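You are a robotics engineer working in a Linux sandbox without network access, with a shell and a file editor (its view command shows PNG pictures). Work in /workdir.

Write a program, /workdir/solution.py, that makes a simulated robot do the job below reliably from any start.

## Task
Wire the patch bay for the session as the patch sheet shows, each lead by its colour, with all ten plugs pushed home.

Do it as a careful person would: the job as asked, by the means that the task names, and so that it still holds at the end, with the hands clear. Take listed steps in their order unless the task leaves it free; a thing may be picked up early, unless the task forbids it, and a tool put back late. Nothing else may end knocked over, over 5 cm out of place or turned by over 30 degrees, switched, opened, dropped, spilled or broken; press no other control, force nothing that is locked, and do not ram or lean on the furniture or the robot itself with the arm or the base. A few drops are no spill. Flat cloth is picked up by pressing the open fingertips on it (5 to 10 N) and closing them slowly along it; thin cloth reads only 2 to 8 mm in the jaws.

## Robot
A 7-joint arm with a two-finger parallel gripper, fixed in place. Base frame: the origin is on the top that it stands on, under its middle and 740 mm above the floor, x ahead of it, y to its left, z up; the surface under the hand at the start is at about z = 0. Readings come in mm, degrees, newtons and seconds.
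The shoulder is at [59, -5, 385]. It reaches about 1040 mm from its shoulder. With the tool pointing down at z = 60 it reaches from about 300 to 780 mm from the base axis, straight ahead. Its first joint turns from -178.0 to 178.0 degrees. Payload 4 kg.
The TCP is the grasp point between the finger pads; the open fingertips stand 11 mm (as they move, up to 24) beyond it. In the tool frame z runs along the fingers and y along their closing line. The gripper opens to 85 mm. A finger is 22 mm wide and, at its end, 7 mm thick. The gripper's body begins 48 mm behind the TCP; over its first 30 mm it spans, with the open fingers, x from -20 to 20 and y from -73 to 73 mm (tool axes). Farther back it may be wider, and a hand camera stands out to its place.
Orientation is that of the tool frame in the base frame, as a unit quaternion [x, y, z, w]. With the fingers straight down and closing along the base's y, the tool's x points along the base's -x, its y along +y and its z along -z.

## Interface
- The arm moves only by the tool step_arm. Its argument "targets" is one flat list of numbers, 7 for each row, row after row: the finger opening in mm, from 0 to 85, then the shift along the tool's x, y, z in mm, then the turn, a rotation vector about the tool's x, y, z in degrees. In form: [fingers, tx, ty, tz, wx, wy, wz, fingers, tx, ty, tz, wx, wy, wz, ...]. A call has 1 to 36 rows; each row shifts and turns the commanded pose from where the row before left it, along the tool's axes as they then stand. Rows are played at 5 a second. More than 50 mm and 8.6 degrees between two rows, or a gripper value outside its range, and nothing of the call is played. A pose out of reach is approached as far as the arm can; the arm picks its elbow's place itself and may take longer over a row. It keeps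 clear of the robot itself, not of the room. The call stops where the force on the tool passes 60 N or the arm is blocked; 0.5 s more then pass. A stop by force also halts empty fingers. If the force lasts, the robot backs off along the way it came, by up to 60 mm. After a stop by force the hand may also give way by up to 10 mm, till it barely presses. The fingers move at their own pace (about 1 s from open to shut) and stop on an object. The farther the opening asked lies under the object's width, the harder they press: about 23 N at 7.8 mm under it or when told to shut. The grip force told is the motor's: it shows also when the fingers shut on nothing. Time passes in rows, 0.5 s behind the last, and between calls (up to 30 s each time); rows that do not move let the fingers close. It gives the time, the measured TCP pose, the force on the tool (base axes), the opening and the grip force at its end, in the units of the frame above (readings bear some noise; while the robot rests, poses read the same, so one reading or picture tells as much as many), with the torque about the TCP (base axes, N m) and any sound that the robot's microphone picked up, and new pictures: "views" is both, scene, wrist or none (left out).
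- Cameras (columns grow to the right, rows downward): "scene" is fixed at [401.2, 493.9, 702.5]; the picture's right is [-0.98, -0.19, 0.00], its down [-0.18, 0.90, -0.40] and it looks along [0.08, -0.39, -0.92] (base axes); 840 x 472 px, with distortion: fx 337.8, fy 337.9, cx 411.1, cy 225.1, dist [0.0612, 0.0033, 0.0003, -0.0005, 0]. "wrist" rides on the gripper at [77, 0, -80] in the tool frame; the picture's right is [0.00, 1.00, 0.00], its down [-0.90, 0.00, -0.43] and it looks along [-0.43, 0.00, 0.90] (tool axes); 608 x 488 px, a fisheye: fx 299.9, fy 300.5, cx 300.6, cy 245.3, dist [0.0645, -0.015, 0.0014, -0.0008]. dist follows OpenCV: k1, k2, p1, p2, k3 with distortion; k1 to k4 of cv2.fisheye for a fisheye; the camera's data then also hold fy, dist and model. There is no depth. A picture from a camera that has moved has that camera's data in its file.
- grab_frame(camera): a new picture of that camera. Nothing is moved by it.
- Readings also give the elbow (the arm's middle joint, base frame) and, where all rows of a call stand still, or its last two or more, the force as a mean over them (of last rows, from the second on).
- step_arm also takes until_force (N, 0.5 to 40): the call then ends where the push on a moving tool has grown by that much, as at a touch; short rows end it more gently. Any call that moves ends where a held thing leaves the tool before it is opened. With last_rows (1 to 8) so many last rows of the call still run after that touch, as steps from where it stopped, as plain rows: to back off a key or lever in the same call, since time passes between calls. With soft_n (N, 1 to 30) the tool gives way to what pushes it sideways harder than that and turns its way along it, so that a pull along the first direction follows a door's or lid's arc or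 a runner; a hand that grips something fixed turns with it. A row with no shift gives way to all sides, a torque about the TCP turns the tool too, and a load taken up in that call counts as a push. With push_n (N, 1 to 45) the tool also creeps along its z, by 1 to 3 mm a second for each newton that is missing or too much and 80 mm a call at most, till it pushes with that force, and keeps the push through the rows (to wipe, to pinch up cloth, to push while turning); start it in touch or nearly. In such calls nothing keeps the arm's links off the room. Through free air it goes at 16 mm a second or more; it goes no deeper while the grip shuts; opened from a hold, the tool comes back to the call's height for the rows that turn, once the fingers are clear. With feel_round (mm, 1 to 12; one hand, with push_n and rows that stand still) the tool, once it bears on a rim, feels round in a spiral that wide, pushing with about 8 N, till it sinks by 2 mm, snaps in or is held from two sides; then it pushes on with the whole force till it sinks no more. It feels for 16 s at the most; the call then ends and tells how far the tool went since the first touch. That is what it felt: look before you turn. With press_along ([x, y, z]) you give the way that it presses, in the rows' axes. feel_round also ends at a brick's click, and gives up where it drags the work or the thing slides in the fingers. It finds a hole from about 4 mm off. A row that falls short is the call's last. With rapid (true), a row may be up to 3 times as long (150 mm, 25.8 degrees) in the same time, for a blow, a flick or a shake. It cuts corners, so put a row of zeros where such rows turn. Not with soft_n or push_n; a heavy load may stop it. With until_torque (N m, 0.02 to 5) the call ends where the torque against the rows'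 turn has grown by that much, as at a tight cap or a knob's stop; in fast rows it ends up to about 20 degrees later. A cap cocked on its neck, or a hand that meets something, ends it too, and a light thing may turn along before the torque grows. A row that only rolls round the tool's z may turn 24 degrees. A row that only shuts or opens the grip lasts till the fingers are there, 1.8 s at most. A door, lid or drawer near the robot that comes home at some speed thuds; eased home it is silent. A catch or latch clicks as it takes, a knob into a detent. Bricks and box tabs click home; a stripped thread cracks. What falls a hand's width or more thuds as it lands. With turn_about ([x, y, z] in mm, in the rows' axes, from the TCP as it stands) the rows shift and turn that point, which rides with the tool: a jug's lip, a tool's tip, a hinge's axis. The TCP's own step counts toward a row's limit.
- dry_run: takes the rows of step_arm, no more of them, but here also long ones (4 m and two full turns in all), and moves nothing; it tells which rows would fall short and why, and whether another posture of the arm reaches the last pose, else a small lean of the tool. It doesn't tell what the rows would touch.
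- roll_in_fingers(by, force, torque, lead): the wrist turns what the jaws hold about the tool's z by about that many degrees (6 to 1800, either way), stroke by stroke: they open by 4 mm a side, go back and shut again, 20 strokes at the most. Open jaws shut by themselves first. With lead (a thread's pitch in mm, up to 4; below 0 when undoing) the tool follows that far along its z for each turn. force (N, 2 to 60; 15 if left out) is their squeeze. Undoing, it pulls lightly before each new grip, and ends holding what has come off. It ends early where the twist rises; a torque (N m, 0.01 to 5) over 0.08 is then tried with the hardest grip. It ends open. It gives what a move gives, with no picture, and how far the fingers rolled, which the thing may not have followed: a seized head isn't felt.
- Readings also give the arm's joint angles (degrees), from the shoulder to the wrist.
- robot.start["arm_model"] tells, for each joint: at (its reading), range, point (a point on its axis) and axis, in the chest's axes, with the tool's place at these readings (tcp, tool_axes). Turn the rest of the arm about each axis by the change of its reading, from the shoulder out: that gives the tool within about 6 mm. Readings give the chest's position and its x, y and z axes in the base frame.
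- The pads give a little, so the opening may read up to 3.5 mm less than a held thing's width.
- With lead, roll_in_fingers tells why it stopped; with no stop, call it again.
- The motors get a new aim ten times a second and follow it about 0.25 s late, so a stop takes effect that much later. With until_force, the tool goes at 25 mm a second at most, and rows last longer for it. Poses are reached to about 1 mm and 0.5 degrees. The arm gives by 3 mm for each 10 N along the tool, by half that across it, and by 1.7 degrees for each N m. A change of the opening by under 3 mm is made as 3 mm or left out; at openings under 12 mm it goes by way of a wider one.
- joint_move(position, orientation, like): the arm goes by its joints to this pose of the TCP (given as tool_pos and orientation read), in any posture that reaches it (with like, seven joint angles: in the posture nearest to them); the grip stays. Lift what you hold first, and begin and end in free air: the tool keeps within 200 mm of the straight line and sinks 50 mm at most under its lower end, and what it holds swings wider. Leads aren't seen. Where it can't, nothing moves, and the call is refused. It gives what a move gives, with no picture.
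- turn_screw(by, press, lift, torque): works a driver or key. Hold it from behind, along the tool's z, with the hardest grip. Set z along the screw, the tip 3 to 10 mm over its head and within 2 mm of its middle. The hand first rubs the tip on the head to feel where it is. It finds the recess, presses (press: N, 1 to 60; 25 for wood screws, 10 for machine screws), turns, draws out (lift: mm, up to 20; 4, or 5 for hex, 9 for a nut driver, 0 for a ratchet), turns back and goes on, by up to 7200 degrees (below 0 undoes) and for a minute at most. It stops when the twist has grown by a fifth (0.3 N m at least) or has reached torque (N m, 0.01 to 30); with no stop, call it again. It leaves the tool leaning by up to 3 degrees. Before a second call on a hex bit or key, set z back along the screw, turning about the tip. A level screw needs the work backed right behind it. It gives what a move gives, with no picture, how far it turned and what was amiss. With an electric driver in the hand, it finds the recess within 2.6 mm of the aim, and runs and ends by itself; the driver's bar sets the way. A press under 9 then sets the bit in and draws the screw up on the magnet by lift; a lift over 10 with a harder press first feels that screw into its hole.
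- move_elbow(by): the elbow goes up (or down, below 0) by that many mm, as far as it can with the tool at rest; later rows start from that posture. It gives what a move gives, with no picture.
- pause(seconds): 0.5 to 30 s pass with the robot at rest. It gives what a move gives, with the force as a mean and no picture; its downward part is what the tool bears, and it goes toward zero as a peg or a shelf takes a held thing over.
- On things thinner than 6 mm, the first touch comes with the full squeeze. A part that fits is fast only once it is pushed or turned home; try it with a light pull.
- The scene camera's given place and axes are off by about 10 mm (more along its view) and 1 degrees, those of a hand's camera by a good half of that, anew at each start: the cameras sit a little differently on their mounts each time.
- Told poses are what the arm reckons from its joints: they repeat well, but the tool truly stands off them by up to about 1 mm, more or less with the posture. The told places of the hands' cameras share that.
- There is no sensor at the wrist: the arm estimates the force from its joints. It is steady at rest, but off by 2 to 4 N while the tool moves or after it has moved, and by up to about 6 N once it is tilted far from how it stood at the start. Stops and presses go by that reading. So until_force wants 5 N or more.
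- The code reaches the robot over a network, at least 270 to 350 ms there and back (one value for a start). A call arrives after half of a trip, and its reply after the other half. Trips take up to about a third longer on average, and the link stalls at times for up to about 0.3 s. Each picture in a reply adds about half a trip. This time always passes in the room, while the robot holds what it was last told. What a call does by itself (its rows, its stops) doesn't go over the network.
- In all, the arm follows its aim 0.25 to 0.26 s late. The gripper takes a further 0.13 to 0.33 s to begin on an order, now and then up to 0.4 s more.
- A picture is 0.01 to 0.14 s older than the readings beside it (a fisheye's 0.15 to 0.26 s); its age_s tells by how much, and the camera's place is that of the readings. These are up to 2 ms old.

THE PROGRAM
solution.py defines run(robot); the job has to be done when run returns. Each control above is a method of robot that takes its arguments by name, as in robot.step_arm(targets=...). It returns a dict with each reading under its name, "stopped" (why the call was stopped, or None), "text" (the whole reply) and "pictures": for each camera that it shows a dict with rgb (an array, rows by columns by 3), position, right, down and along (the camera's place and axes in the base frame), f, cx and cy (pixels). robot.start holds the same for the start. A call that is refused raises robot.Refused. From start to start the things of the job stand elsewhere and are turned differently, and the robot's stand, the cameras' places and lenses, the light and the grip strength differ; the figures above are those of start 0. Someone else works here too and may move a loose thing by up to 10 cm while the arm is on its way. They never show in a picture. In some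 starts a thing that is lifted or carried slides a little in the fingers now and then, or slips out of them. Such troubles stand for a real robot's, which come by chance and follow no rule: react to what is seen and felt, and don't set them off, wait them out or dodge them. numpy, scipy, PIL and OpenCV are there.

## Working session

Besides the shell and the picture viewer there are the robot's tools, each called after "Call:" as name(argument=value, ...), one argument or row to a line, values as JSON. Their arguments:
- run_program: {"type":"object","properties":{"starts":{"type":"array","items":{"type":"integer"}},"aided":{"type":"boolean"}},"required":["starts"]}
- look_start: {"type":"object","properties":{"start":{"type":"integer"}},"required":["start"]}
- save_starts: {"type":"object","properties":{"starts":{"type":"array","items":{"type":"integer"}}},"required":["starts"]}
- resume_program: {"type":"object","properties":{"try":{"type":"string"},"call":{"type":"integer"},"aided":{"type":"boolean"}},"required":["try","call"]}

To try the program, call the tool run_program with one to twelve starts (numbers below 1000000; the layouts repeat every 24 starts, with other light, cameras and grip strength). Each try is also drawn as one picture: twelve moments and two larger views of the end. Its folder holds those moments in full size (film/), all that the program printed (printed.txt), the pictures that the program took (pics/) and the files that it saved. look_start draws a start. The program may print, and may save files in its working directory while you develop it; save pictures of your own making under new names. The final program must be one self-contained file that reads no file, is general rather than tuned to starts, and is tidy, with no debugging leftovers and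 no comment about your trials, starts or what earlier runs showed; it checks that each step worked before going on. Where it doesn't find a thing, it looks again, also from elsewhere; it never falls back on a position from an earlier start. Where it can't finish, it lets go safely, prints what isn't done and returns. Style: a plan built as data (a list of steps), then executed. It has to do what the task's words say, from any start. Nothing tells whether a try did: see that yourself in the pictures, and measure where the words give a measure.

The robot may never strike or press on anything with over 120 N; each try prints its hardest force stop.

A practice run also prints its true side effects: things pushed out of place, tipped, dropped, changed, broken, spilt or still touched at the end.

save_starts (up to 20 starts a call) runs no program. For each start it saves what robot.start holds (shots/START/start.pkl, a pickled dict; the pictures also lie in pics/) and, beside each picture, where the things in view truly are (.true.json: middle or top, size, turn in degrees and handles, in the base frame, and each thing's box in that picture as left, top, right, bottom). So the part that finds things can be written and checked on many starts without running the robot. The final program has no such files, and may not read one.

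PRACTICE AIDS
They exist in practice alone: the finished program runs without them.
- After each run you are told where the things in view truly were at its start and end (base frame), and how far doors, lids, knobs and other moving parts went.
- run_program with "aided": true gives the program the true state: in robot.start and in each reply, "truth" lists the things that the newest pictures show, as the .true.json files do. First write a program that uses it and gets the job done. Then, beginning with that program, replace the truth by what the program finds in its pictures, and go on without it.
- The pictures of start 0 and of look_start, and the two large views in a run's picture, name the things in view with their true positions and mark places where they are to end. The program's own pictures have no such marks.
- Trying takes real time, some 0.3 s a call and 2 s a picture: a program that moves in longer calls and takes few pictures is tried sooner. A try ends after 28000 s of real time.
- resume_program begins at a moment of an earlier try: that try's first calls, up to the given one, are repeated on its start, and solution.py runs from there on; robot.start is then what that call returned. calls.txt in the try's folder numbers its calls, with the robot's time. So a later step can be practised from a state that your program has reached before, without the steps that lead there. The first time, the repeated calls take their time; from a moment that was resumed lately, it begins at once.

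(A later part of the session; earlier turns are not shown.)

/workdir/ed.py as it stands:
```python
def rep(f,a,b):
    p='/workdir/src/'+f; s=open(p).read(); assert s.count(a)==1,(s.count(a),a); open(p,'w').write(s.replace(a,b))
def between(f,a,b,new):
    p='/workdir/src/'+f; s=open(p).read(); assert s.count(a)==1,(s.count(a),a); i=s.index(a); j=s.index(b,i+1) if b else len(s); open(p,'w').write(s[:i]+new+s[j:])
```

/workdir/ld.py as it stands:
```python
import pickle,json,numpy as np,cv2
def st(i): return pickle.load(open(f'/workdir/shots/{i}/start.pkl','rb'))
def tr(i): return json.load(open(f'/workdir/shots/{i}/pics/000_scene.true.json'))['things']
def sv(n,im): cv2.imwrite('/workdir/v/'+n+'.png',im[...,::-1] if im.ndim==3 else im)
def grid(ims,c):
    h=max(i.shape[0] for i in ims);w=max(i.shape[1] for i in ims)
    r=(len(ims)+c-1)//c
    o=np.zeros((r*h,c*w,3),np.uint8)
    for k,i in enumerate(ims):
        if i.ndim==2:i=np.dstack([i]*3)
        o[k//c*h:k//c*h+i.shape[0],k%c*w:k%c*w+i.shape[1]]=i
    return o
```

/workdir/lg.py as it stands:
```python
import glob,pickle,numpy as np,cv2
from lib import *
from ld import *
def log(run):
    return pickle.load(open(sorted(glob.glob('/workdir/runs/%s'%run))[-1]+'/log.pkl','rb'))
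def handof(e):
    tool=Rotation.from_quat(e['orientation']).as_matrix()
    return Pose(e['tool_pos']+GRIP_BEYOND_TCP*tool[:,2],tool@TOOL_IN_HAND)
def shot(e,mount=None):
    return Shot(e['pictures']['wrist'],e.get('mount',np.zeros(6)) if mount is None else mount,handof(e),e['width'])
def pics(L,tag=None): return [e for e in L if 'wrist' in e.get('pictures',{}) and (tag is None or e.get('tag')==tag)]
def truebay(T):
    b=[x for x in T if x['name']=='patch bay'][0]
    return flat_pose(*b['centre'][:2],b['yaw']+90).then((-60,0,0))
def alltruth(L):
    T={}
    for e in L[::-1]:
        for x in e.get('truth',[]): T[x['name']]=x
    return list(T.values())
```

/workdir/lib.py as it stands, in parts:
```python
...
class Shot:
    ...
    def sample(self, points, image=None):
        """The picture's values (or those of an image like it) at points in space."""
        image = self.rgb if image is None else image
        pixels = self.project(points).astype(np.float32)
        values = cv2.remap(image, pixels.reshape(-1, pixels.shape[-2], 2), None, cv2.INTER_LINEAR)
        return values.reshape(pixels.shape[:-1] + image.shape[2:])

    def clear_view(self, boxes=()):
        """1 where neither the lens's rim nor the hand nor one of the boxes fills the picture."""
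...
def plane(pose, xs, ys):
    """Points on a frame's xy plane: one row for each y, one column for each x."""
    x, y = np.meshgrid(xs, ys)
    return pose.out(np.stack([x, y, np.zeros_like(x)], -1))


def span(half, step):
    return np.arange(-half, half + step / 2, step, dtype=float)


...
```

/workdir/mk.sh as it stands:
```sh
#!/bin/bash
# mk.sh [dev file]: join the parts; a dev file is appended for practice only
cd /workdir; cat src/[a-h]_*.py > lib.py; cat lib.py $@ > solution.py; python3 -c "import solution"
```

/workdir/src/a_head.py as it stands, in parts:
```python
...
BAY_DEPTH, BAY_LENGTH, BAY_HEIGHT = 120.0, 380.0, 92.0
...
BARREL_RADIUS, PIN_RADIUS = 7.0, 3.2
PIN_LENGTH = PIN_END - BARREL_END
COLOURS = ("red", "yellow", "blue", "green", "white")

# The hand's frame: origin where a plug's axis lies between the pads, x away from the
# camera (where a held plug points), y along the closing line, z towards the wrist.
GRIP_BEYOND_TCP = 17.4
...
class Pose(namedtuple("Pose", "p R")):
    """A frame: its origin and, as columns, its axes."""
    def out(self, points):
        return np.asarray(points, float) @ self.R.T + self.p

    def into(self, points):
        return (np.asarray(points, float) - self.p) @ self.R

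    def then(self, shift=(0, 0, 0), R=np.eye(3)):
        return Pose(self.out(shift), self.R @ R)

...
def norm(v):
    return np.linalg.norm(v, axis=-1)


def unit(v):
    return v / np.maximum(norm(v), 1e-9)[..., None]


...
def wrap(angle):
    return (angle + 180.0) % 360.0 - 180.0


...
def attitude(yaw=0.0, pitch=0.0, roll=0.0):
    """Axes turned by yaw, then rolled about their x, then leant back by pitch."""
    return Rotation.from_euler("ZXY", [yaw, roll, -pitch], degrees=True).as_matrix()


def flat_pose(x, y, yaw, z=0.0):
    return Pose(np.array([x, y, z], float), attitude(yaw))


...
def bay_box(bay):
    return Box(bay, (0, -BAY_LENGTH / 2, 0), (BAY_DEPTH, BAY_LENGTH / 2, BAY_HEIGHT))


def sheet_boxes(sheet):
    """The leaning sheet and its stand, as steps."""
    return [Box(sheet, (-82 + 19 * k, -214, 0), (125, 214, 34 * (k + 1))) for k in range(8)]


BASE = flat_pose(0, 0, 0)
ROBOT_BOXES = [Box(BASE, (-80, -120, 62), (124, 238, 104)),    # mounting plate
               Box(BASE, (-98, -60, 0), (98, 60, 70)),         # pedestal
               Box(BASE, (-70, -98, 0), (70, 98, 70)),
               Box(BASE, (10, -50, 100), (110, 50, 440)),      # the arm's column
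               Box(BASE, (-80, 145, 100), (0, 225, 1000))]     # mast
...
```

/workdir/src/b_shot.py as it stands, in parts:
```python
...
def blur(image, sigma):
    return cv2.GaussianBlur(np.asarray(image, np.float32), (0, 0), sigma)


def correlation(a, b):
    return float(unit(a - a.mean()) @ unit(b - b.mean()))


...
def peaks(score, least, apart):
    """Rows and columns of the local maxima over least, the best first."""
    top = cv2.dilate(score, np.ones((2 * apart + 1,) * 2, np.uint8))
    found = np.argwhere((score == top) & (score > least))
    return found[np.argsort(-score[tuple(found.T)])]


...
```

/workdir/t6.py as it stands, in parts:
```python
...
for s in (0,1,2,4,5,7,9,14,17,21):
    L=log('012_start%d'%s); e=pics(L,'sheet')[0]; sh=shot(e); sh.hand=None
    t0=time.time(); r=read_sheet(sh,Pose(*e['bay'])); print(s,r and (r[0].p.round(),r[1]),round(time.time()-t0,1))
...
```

View /workdir/v/a.png

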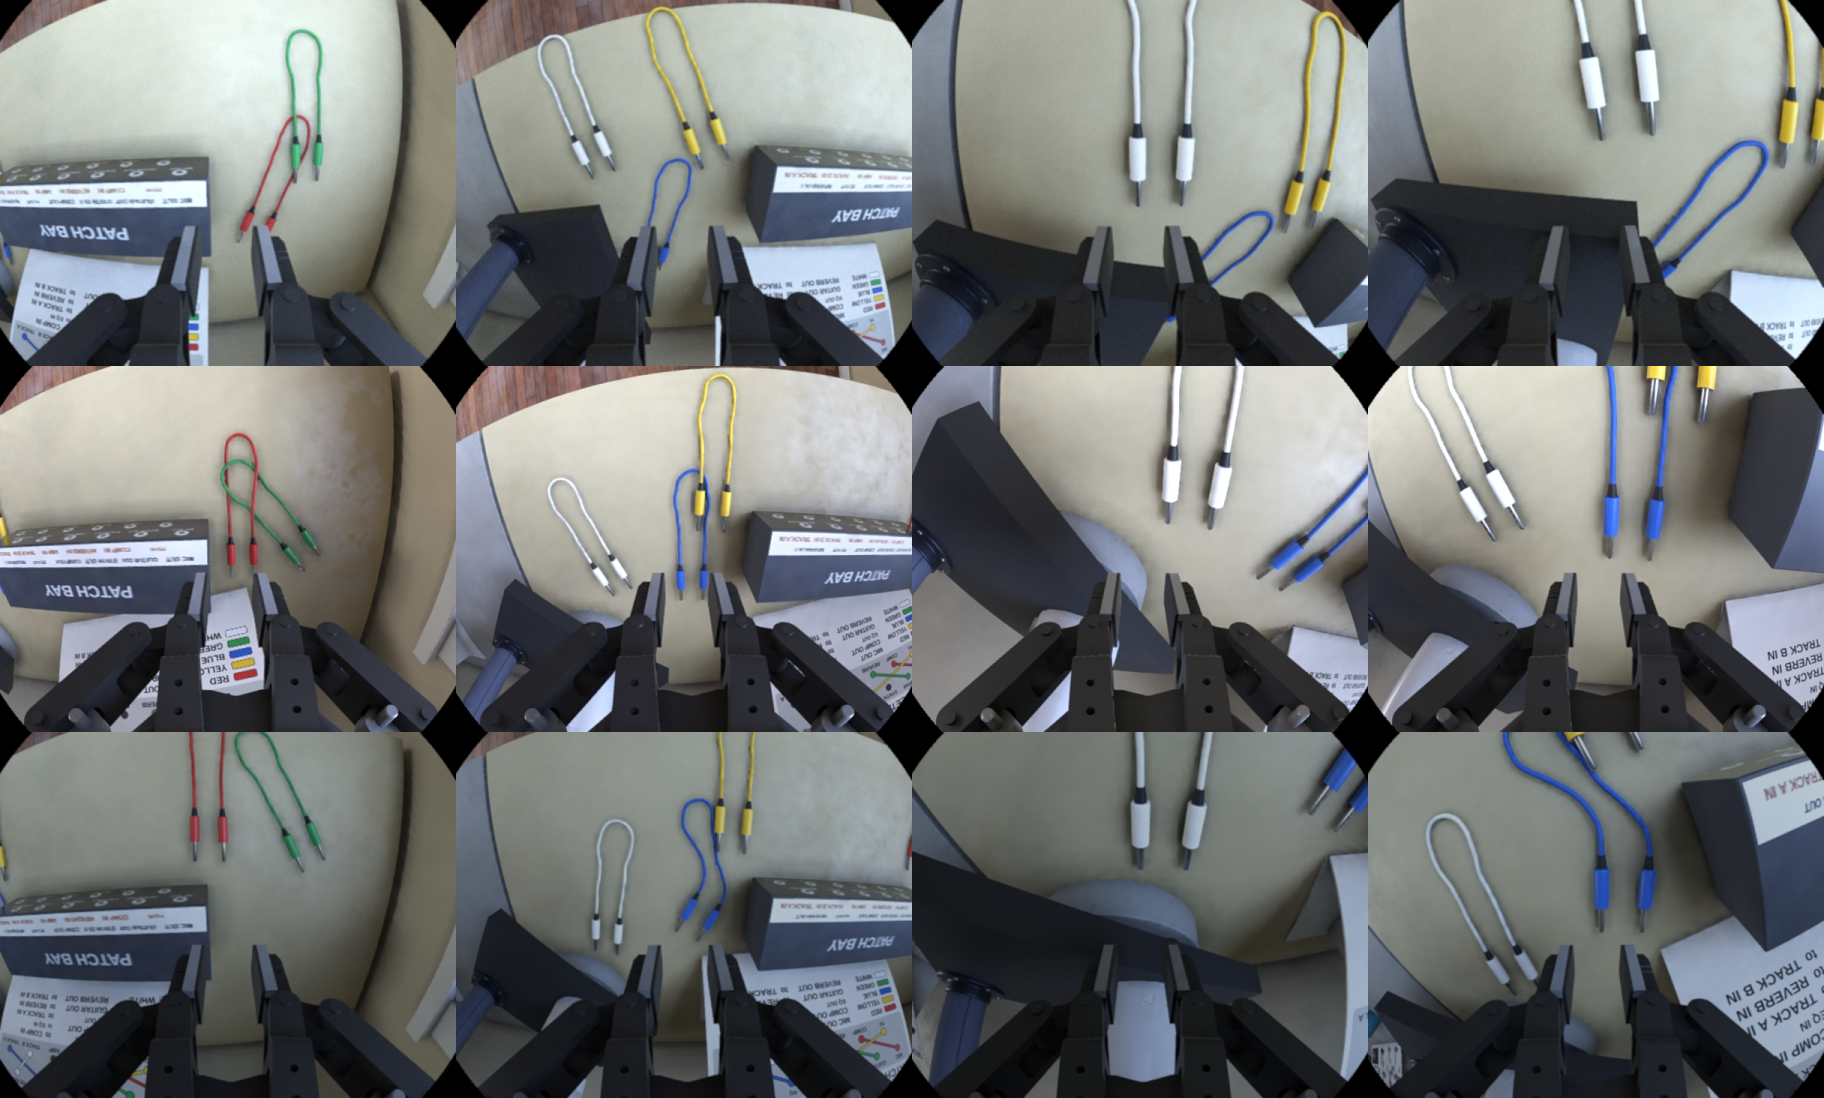

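```bash
cd /workdir && cat >> lg.py <<'E'
def trueplugs(T):
    return [(x['name'].split()[0],flat_pose(*x['centre'][:2],x['yaw']+90,x['centre'][2]).then((-9,0,0))) for x in T if x['name'].endswith('plug')]
E
cat > t7.py <<'E'
from lg import *
D={}; ims=[]
for s in (0,1,2,4,5,7,9,14,17,21):
    L=log('012_start%d'%s)
    for e in pics(L,'survey')+pics(L,'hover'):
        sh=shot(e); cv=sh.clear_view(ROBOT_BOXES+[bay_box(Pose(*e['bay']))])
        for c,P in trueplugs(e['truth']):
            pts=plane(P,span(70,1),span(35,1)); im=sh.sample(pts)
            if sh.sample(pts,cv)[25:45,30:120].min()<1 or norm(P.p-sh.camera.p)>450: continue
            bg=np.median(im.reshape(-1,3),0)
            D.setdefault(c,[]).append((im[31:40,55:85].reshape(-1,3),bg))
            D.setdefault('boot',[]).append((im[34:37,42:48].reshape(-1,3),bg))
            D.setdefault('pin',[]).append((im[34:37,95:115].reshape(-1,3),bg))
            D.setdefault('table',[]).append((im[[22,48],45:115].reshape(-1,3),bg))
            if c=='white': ims.append(im.astype(np.uint8))
np.set_printoptions(precision=2,suppress=True,linewidth=200)
for c,v in D.items():
    t=np.concatenate([np.log((a+10)/(b+10)) for a,b in v]); a=np.concatenate([np.log(a+10) for a,b in v])
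    q=lambda x:np.percentile(x,[3,20,50,80,97])
    print(c,len(v),'\n tG',q(t[:,1]),'tR-G',q(t[:,0]-t[:,1]),'tB-G',q(t[:,2]-t[:,1]),'\n  R-G',q(a[:,0]-a[:,1]),'B-G',q(a[:,2]-a[:,1]),'tmax',q(t.max(1)))
sv('a',cv2.resize(grid(ims[:56],8),None,fx=1.6,fy=1.6))
E
python3 t7.py
```

```text
green 14 
 tG [-0.34 -0.17 -0.02  0.12  0.27] tR-G [-0.9  -0.84 -0.77 -0.66 -0.53] tB-G [-0.44 -0.39 -0.31 -0.21 -0.09] 
  R-G [-0.93 -0.85 -0.78 -0.67 -0.5 ] B-G [-0.48 -0.45 -0.39 -0.26 -0.17] tmax [-0.34 -0.17 -0.02  0.12  0.27]
boot 142 
 tG [-1.38 -1.14 -0.95 -0.8  -0.58] tR-G [-0.16 -0.1  -0.09 -0.06 -0.01] tB-G [0.06 0.18 0.23 0.27 0.32] 
  R-G [-0.17 -0.11 -0.08 -0.04  0.02] B-G [-0.    0.11  0.17  0.2   0.25] tmax [-1.21 -0.93 -0.73 -0.55 -0.35]
pin 142 
 tG [-0.75 -0.54 -0.34 -0.09  0.23] tR-G [-0.08 -0.06 -0.04 -0.01  0.02] tB-G [-0.01  0.06  0.11  0.16  0.23] 
  R-G [-0.1  -0.06 -0.03  0.01  0.06] B-G [-0.09 -0.01  0.05  0.09  0.16] tmax [-0.64 -0.45 -0.22  0.03  0.35]
table 142 
 tG [-0.58 -0.25 -0.09 -0.    0.08] tR-G [-0.03 -0.01 -0.    0.01  0.04] tB-G [-0.1  -0.03  0.    0.02  0.08] 
  R-G [-0.06 -0.03  0.01  0.03  0.1 ] B-G [-0.2  -0.11 -0.06 -0.04  0.01] tmax [-0.54 -0.22 -0.07  0.01  0.13]
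yellow 27 
 tG [-0.29  0.04  0.25  0.38  0.49] tR-G [0.03 0.08 0.11 0.14 0.17] tB-G [-1.09 -0.94 -0.83 -0.52 -0.32] 
  R-G [0.02 0.07 0.12 0.16 0.2 ] B-G [-1.2  -1.08 -0.91 -0.59 -0.39] tmax [-0.14  0.15  0.36  0.47  0.58]
white 46 
 tG [0.18 0.31 0.4  0.46 0.55] tR-G [-0.1  -0.08 -0.05 -0.02  0.01] tB-G [0.04 0.06 0.13 0.2  0.24] 
  R-G [-0.1  -0.08 -0.04 -0.    0.02] B-G [-0.02  0.    0.05  0.09  0.17] tmax [0.24 0.41 0.54 0.63 0.72]
blue 43 
 tG [-0.66 -0.45 -0.32 -0.19  0.07] tR-G [-0.61 -0.58 -0.52 -0.43 -0.31] tB-G [0.51 0.65 0.73 0.79 0.84] 
  R-G [-0.63 -0.57 -0.5  -0.42 -0.31] B-G [0.49 0.61 0.68 0.73 0.77] tmax [-0.01  0.26  0.4   0.54  0.79]
red 12 
 tG [-1.15 -0.9  -0.72 -0.5  -0.33] tR-G [0.6  0.72 0.86 0.95 1.03] tB-G [0.06 0.1  0.15 0.2  0.22] 
  R-G [0.62 0.74 0.89 0.99 1.06] B-G [-0.03  0.03  0.09  0.15  0.18] tmax [-0.16  0.02  0.15  0.23  0.33]
```

View /workdir/v/a.png

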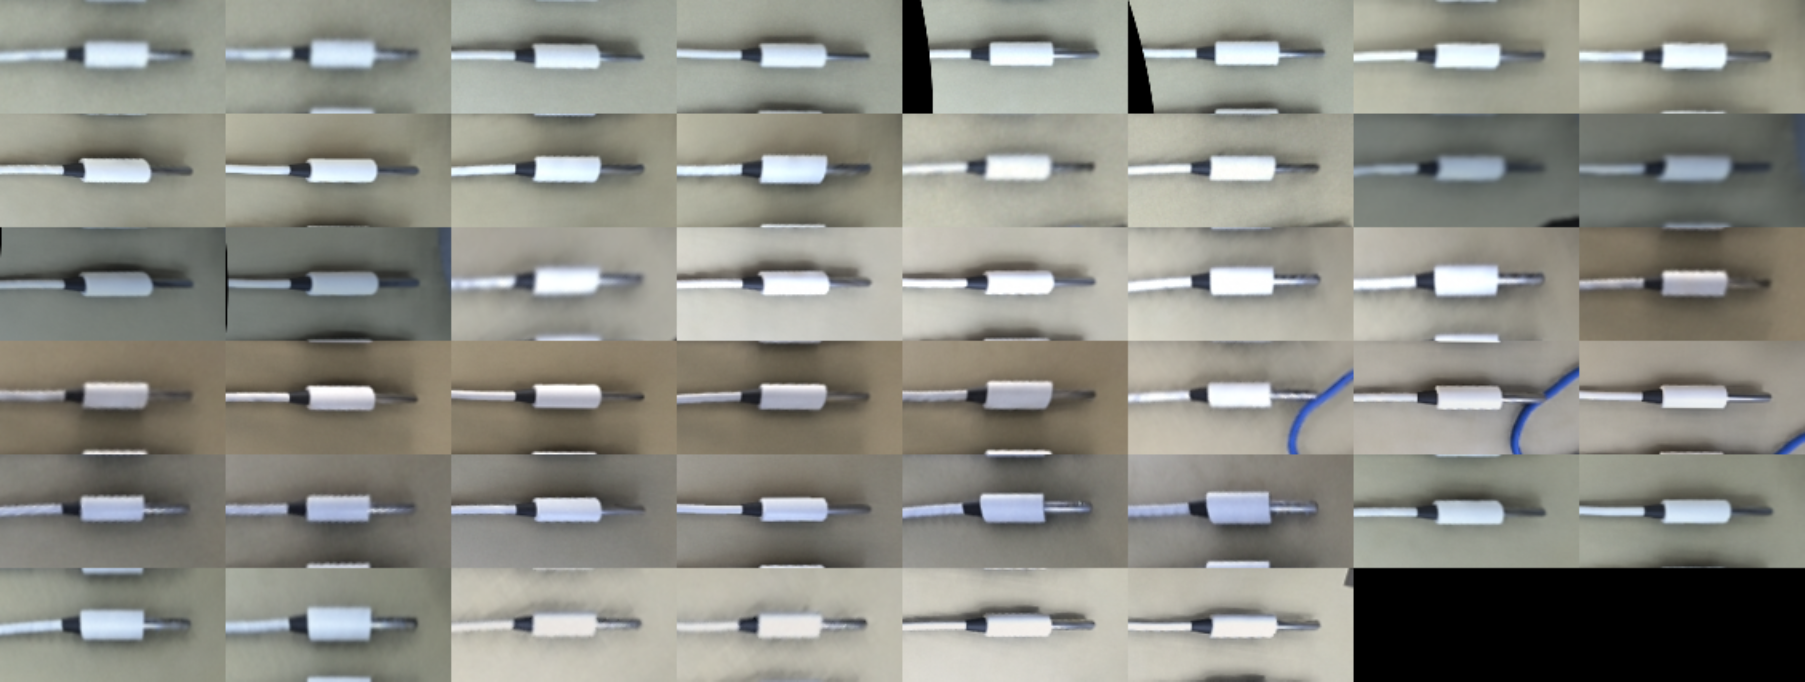

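```bash
cd /workdir && cat src/x2.py; ls runs | head -20; tail -40 runs/010*/printed.txt | cut -c1-220
```

```text
def show(o,col):
    print('   ',[(t['name'],t['centre'],t.get('yaw'),t.get('tilt')) for t in o['truth'] if t['name'] in (col+' plug','patch bay')])
def run(robot):
    a=Arm(robot)
    c=np.array([537,167,0.]); yaw=172+90
    f=np.array([np.cos(np.radians(yaw)),np.sin(np.radians(yaw)),0]); l=np.array([-f[1],f[0],0]); z=np.array([0,0,1.])
    B=np.array([f,l,z])
    face=c-60*f
    s=face+125.5*l+32.5*z
    h=s-53*f+17.3*z
    o=a.go([(h-6*f,hand(yaw))],hold=2)
    def pose(k,dl=0,dz=0,pi=0,ya=0,ro=0):
        Q=Rot.from_rotvec(pi*l+ya*z,degrees=True).as_matrix()@Rot.from_rotvec(ro*f,degrees=True).as_matrix()
        P=h+k*f+dl*l+dz*z; piv=P+38*f-17.3*z
        return piv+Q@(P-piv),Q@hand(yaw)
    def rep(tag,o):
        print(tag,(B@(a.p-h)).round(1),(B@Rot.from_matrix(a.R@hand(yaw).T).as_rotvec(degrees=True)).round(1),'F',(B@o.get('mean force',o['wrist_force'])).round(1),{k:o[k] for k in o if k not in a.log[1]},o['stopped'] or '',o['clock'])
        if o['pictures']: show(o,'yellow')
        return B@o.get('mean force',o['wrist_force'])
    def st(ps,v='none',step=40,**kw):
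        o=a.r.step_arm(targets=[float(x) for r in a.rows([pose(*p) for p in ps],0,step)+[[0]*7]*2 for x in r],views=v,**kw); a.take(o)
        return rep(np.round(ps[-1],1),o)
    def ff(k,F,ro=0): return (k,.08*F,-.15*F,-.09*F,-.02*F,ro)
    for dl,dz in ((1.5,0),(2.5,0),(3.5,0),(-1.5,0),(-2.5,0),(0,1.5),(0,2.5),(0,-1.5),(0,-2.5),(0,-3.5)):
        st([(-3,0,0),(-3,dl,dz),(-3,dl,dz),(7,dl,dz)],step=2)
    print('DITHER')
    for dl,dz in ((3,0),(0,3),(0,-3),(0,4.5),(0,-4.5)):
        st([(-3,0,0),(-3,0,0),(-3,dl,dz),(0,dl,dz)]+[(2+i*.08,dl+i*.22*np.cos(i*.9),dz+i*.22*np.sin(i*.9)) for i in range(26)]+[(7,dl,dz)])
    print('PITCHED')
    for pi in (4,-4):
        st([(-3,0,0),(-3,0,0,pi),(-3,0,0,pi),(7,0,0,pi)],step=2)
        st([(16,0,0,pi)],step=2)
        st([(26,0,0,pi)],step=2)
    a.save()
002_start1
004_start0
005_start0
006_start0
007_start0
008_start0
009_start0
010_start0
011_start14
011_start20
011_start3
011_start5
012_start0
012_start1
012_start14
012_start17
012_start2
012_start21
012_start4
012_start5
go [677.8 267.4  49.8] err [ 0.2 -0.3  0.6] [0.  0.  0.2] F [0.0, 1.4, -0.8] w 13.6 22.5 t 30.7 [19.9, 72.5, -9.7, 47.4, 10.6, 60.8, 53.7]
[7.  1.5 0. ] [ 6.5  0.8 -0.1] [-0.2 -0.  -0.4] F [-2.1 -3.2 -0.1] {}  33.7
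[7.  2.5 0. ] [ 6.6  0.9 -0.2] [-0.3 -0.  -0.4] F [-3.8 -4.2  0.1] {}  37.9
[7.  3.5 0. ] [ 6.2  1.3 -0.6] [-0.4  0.1 -0.4] F [-2.5 -4.7  0.4] {}  42.1
[ 7.  -1.5  0. ] [ 1.8 -1.3  0.7] [0.1 0.8 0.1] F [-8.1  0.9 -5. ] {}  46.1
[ 7.  -2.5  0. ] [ 1.4 -2.   1.1] [0.2 0.7 0.1] F [-7.1  0.8 -3.5] {}  50.1
[7.  0.  1.5] [ 1.7 -0.5  1.5] [-0.1  0.8  0.1] F [-7.9  0.7 -3.2] {}  54.2
[7.  0.  2.5] [ 0.6 -0.1  3.8] [0.  0.9 0.1] F [-8.8  2.2 -4.7] {}  58.4
[ 7.   0.  -1.5] [ 6.8 -0.1 -0.5] [ 0.   0.  -0.2] F [-2.4 -0.2 -1.1] {}  62.4
[ 7.   0.  -2.5] [ 5.9  0.2 -1.1] [ 0.  -0.2 -0.2] F [-2.8 -0.8  0.1] {}  66.6
[ 7.   0.  -3.5] [ 6.4  0.4 -2.1] [ 0.  -0.2 -0.2] F [-3.7 -1.5 -0.4] {}  70.8
DITHER
[7 3 0] [6.2 0.6 0.1] [-0.2 -0.1 -0.4] F [-3.2 -4.2 -1.2] {}  78.3
[7 0 3] [7.1 0.2 4.3] [-0.1 -0.1 -0.2] F [-3.1 -2.7  1.5] {}  85.7
[ 7  0 -3] [ 7.   0.1 -1. ] [ 0.   0.  -0.2] F [-1.2 -1.   0.9] {}  93.1
[7.  0.  4.5] [ 8.8 -0.4  4.4] [ 0.   0.  -0.2] F [-3.7 -1.3 -1.8] {}  100.5
[ 7.   0.  -4.5] [ 1.  -1.   0.9] [ 0.1  0.5 -0.1] F [-10.2  -2.2   4.4] {}  107.9
PITCHED
[7 0 0 4] [ 2.2 -1.4  3.3] [0.2 4.7 0.2] F [-10.6  -0.9  -0.7] {}  112.2
[16  0  0  4] [10.4 -0.5  5.1] [0.2 4.6 0.2] F [-12.9   1.1   0.7] {}  114.4
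[26  0  0  4] [11.  -0.8  5.9] [0.5 5.5 0.5] F [-24.6   5.1  -1.3] {}  116.6
[ 7  0  0 -4] [ 8.1 -0.1 -3.2] [-0.1 -3.9 -0.1] F [-2.6  0.9 -1.8] {}  122.8
[16  0  0 -4] [10.2 -0.2 -2.6] [-0.  -3.2  0. ] F [-10.4   1.1  -2.3] {}  125.0
[26  0  0 -4] [17.3 -0.4 -1.5] [ 0.1 -2.8  0.2] F [-13.    2.   -1.1] {}  127.2
```

```bash
cd /workdir && python3 - <<'E'
from ed import *
rep('a_head.py','''COLOURS = ("red", "yellow", "blue", "green", "white")
''','''COLOURS = ("red", "yellow", "blue", "green", "white")
HUES = {"red": (0.86, 0.13), "yellow": (0.11, -0.8),    # log(R / G), log(B / G)
        "blue": (-0.52, 0.72), "green": (-0.77, -0.33)}
''')
rep('b_shot.py','''def correlation(''','''def ramp(value, low, high):
    return np.clip((value - low) / (high - low), 0, 1).astype(np.float32)


def correlation(''')
open('/workdir/src/d_plug.py','w').write('''# ---------------------------------------------------------------- finding plugs

def paints(shot, seen):
    """For each colour, and for black and grey, how much each pixel looks like it."""
    rgb = np.log(blur(shot.rgb, 0.7) + 10)
    usual = np.median(shot.rgb[seen > 0], 0)
    table = cv2.medianBlur(np.where(seen[..., None] > 0, shot.rgb, usual).astype(np.uint8), 81)
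    tint = rgb - np.log(table + np.float32(10))
    cast = np.log(usual[::2] + 10) - np.log(usual[1] + 10)
    hue = rgb[..., ::2] - rgb[..., 1:2] - 0.6 * np.clip(cast, -0.25, 0.25)
    maps = {colour: ramp(hue @ pure / np.dot(pure, pure), 0.3, 0.65)
            * ramp(unit(hue) @ unit(np.array(pure)), 0.75, 0.88) for colour, pure in HUES.items()}
    plain = ramp(norm(hue), 0.5, 0.3)
    maps["white"] = plain * ramp(tint[..., 1:].mean(-1), 0.06, 0.24)
    maps["black"] = plain * ramp(tint.max(-1), -0.2, -0.6)
    maps["grey"] = plain * ramp(abs(tint[..., 0]), 0.08, 0.35)
    return {name: image * seen for name, image in maps.items()}


def plug_template():
    """Points on a plug, with weights for its colour, black and grey there."""
    parts = [((-17.5, 17.5), (0.8, 5.5), (0.55, 0, 0)),       # barrel
             ((-17, 17), (9, 12), (-0.35, 0, 0)),             # beside it
             ((-29, -22), (0.5, 2), (-0.2, 0.22, 0)),         # boot
             ((-27, -21), (5, 8), (-0.1, -0.08, 0)),
             ((-43, -33), (0.3, 1.3), (0.18, -0.1, 0)),       # cable
             ((-43, -33), (6, 9), (-0.08, 0, 0)),
             ((21.5, 27), (3, 6), (-0.2, 0, 0)),              # before the barrel
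             ((27, 47), (0.5, 2), (-0.05, 0, 0.12)),          # pin
             ((27, 47), (6, 8), (0, 0, -0.08))]
    points, weights = [], []
    for xs, ys, weight in parts:
        ys = np.linspace(*ys, 3)
        patch = plane(BASE, np.linspace(*xs, int(np.ptp(xs) / 2.5) + 2), np.r_[-ys, ys])
        points += list(patch.reshape(-1, 3))
        weights += [np.array(weight) / patch[..., 0].size] * patch[..., 0].size
    return np.array(points), np.array(weights, np.float32)


Plug = namedtuple("Plug", "colour pose score")


class TableView:
    """What a picture of the hand's camera shows lying on the table."""
    POINTS, WEIGHTS = plug_template()

    def __init__(self, shot, boxes):
        self.shot = shot
        self.seen = shot.clear_view(boxes)
        self.paint = paints(shot, self.seen)

    def best_pose(self, layers, near, shifts, sways, yaws):
        poses = [near.then(R=attitude(yaw)) for yaw in yaws]
        moves = plane(BASE, shifts, sways).reshape(-1, 1, 3)
        points = np.array([pose.out(self.POINTS + moves) for pose in poses])
        score = (self.shot.sample(points, layers) * self.WEIGHTS).sum((2, 3))
        i, k = np.unravel_index(score.argmax(), score.shape)
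        return poses[i].then(moves[k, 0]), float(score[i, k])

    def plugs(self, colour, least=0.6):
        """The plugs of a colour, the clearest first."""
        eye = self.shot.camera.p
        reach = span(min(1.9 * eye[2], 520), 2)
        grid = plane(flat_pose(*eye[:2], 0, BARREL_RADIUS), reach, reach)
        paint = self.shot.sample(grid, self.paint[colour])
        layers = blur(np.dstack([self.paint[name] for name in (colour, "black", "grey")]), 0.8)
        found = []
        for r, c in peaks(blur(paint, 2.5) - 0.8 * blur(paint, 7), 0.27, 5)[:30]:
            pose, score = self.best_pose(layers, Pose(grid[r, c], np.eye(3)), span(15, 3), [0],
                                         range(0, 360, 5))
            if score > 0.6 * least:
                pose, _ = self.best_pose(layers, pose, span(3, 1), span(2, 1), span(6, 1.5))
                found.append(Plug(colour, *self.best_pose(layers, pose, span(1, 0.5),
                                                          span(1, 0.5), span(1.5, 0.75))))
        plugs = []
        for plug in sorted(found, key=lambda plug: -plug.score):
            if plug.score > least and all(norm(plug.pose.p - p.pose.p) > 13 for p in plugs):
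                plugs.append(plug)
        return plugs


''')
E
./mk.sh; cat > t8.py <<'E'
from lg import *
import time,sys
E=[];FP=[];t0=time.time();n=0
for s in (0,1,2,4,5,7,9,14,17,21):
    L=log('012_start%d'%s)
    t=[x for x in alltruth(L) if x['name']=='patch sheet']
    sb=sheet_boxes(flat_pose(*t[0]['centre'][:2],t[0]['yaw']+90).then((-26,0,0))) if t else []
    TP=sum([trueplugs(e.get('truth',[])) for e in L],[]); TP=list({(c,tuple(P.p.round(-1))):(c,P) for c,P in TP}.values())
    for e in pics(L,'survey')+pics(L,'hover'):
        sh=shot(e); V=TableView(sh,ROBOT_BOXES+[bay_box(Pose(*e['bay']))]+sb); n+=1
        for c in COLOURS:
            F=V.plugs(c,0.35)
            for cc,P in TP:
                if cc!=c: continue
                vis=sh.sample(P.out(V.POINTS),V.seen).min()>0.9 and norm((P.p-sh.camera.p)[:2])<1.6*sh.camera.p[2]
                m=[f for f in F if norm(f.pose.p-P.p)<14 and abs(wrap(f.pose.yaw-P.yaw))<20]
                F=[f for f in F if not any(f is x for x in m)]
                if vis:
                    if m: E.append([m[0].score,*P.into(m[0].pose.p)[:2],wrap(m[0].pose.yaw-P.yaw),norm(P.p-sh.camera.p)])
                    if not m or m[0].score<0.65: print(s,e['tag'],c,m and round(m[0].score,2),(P.p-sh.camera.p).round())
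            FP+=[(round(f.score,2),s,c,f.pose.p.round()) for f in F]
E=np.array(E); np.set_printoptions(precision=2,suppress=True)
print(len(E),np.percentile(E,[0,5,50,95,100],axis=0)); print(np.percentile(E[E[:,4]<240],[0,5,50,95,100],axis=0)); print(sorted(FP,key=lambda f:-f[0])[:8],(time.time()-t0)/n)
E
python3 t8.py
```

```text
7 hover yellow 0.57 [ -41. -268. -178.]
7 hover yellow 0.64 [ -65. -234. -178.]
144 [[  0.57  -1.82  -3.98  -3.25 180.02]
 [  0.72  -1.16  -1.99  -1.71 188.44]
 [  0.9    1.29  -0.55  -0.25 336.87]
 [  0.98   3.1    1.     0.75 412.63]
 [  1.01   4.29   2.72   1.75 513.08]]
[[  0.68  -0.84  -3.98  -3.25 180.02]
 [  0.84   0.06  -2.02  -1.6  182.4 ]
 [  0.94   1.77  -0.5   -0.25 203.59]
 [  0.99   3.07   0.83   0.5  237.2 ]
 [  1.01   3.9    1.35   1.   239.67]]
[(0.61, 7, 'blue', array([359.,  25.,   7.])), (0.6, 7, 'yellow', array([305., -71.,   7.])), (0.6, 7, 'blue', array([360.,  25.,   7.])), (0.59, 2, 'yellow', array([287., 154.,   7.])), (0.59, 7, 'white', array([305., 120.,   7.])), (0.59, 7, 'white', array([282., 157.,   7.])), (0.59, 14, 'white', array([320., 158.,   7.])), (0.58, 14, 'blue', array([361., -10.,   7.]))] 1.3126246511936188
```

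```bash
cd /workdir && cat > t9.py <<'E'
from lg import *
np.set_printoptions(precision=1,suppress=True,linewidth=200)
ims=[]
for s in (0,1,2,4,5,7,9,14,17,21):
    L=log('012_start%d'%s); last=pics(L,'sheet')[0]; bay=Pose(*last['bay']); out=[]
    for e in pics(L,'cal'):
        sh=shot(e,last['mount']); xs=span(60,.25); ys=span(170,5)
        pts=plane(bay.then((0,0,BAY_HEIGHT)),xs,ys); g=sh.sample(pts,sh.rgb.mean(-1)); ok=sh.sample(pts,sh.clear_view())
        d=np.gradient(cv2.blur(g,(5,1)),axis=1)
        m=abs(xs)<10; good=ok[:,m].min(1)>.9; x=xs[m][d[:,m].argmax(1)]
        p=np.polyfit(ys[good],x[good],1)
        m=abs(xs-38)<8; g2=ok[:,m].min(1)>.9; x2=xs[m][d[:,m].argmin(1)]
        out+=['%5.1f %5.2f %4.1f |'%(p[1],np.degrees(p[0]),np.median(x2[g2]) if g2.any() else 0)]
        if s==9: ims.append(sh.sample(plane(bay.then((50,0,BAY_HEIGHT),attitude(90)),span(210,.5),span(80,.5))).astype(np.uint8))
    print(s,*out)
sv('a',grid(ims,2))
E
python3 t9.py
```

```text
0   5.4 -0.17 41.0 |   4.7 -0.07 39.8 |   4.4  0.03  0.0 |   4.6 -0.06 40.0 |
1   4.6 -0.04 39.2 |   5.0 -0.00 40.0 |   4.3  0.06  0.0 |   5.3  0.16 40.0 |
2   5.0 -0.04 39.8 |   4.7  0.12 39.8 |   4.4  0.02  0.0 |   4.4 -0.09 39.5 |
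4   5.0  0.04 40.2 |   4.6  0.30 40.5 |   4.2 -0.12  0.0 |   4.1 -0.21 39.6 |
5   4.5  0.03 39.5 |   4.8  0.06 40.2 |   3.7 -0.06  0.0 |   4.9  0.08 39.8 |
7   5.2 -0.10 40.2 |   5.3  0.07 40.2 |   4.2 -0.02  0.0 |   4.4 -0.19 39.8 |
9   4.5 -0.07 39.2 |   5.7 -0.13 40.5 |   4.7  0.01  0.0 |   5.2  0.08 39.8 |
14   4.9  0.10 39.8 |   5.1  0.21 41.0 |   3.7 -0.20  0.0 |   4.2 -0.26 39.2 |
17   4.5  0.04 39.2 |   5.4 -0.06 40.5 |   3.9 -0.10  0.0 |   4.5  0.06 39.2 |
21   4.8  0.09 39.2 |   4.9  0.10 39.8 |   4.8  0.01 39.1 |   5.1  0.10 39.5 |
```

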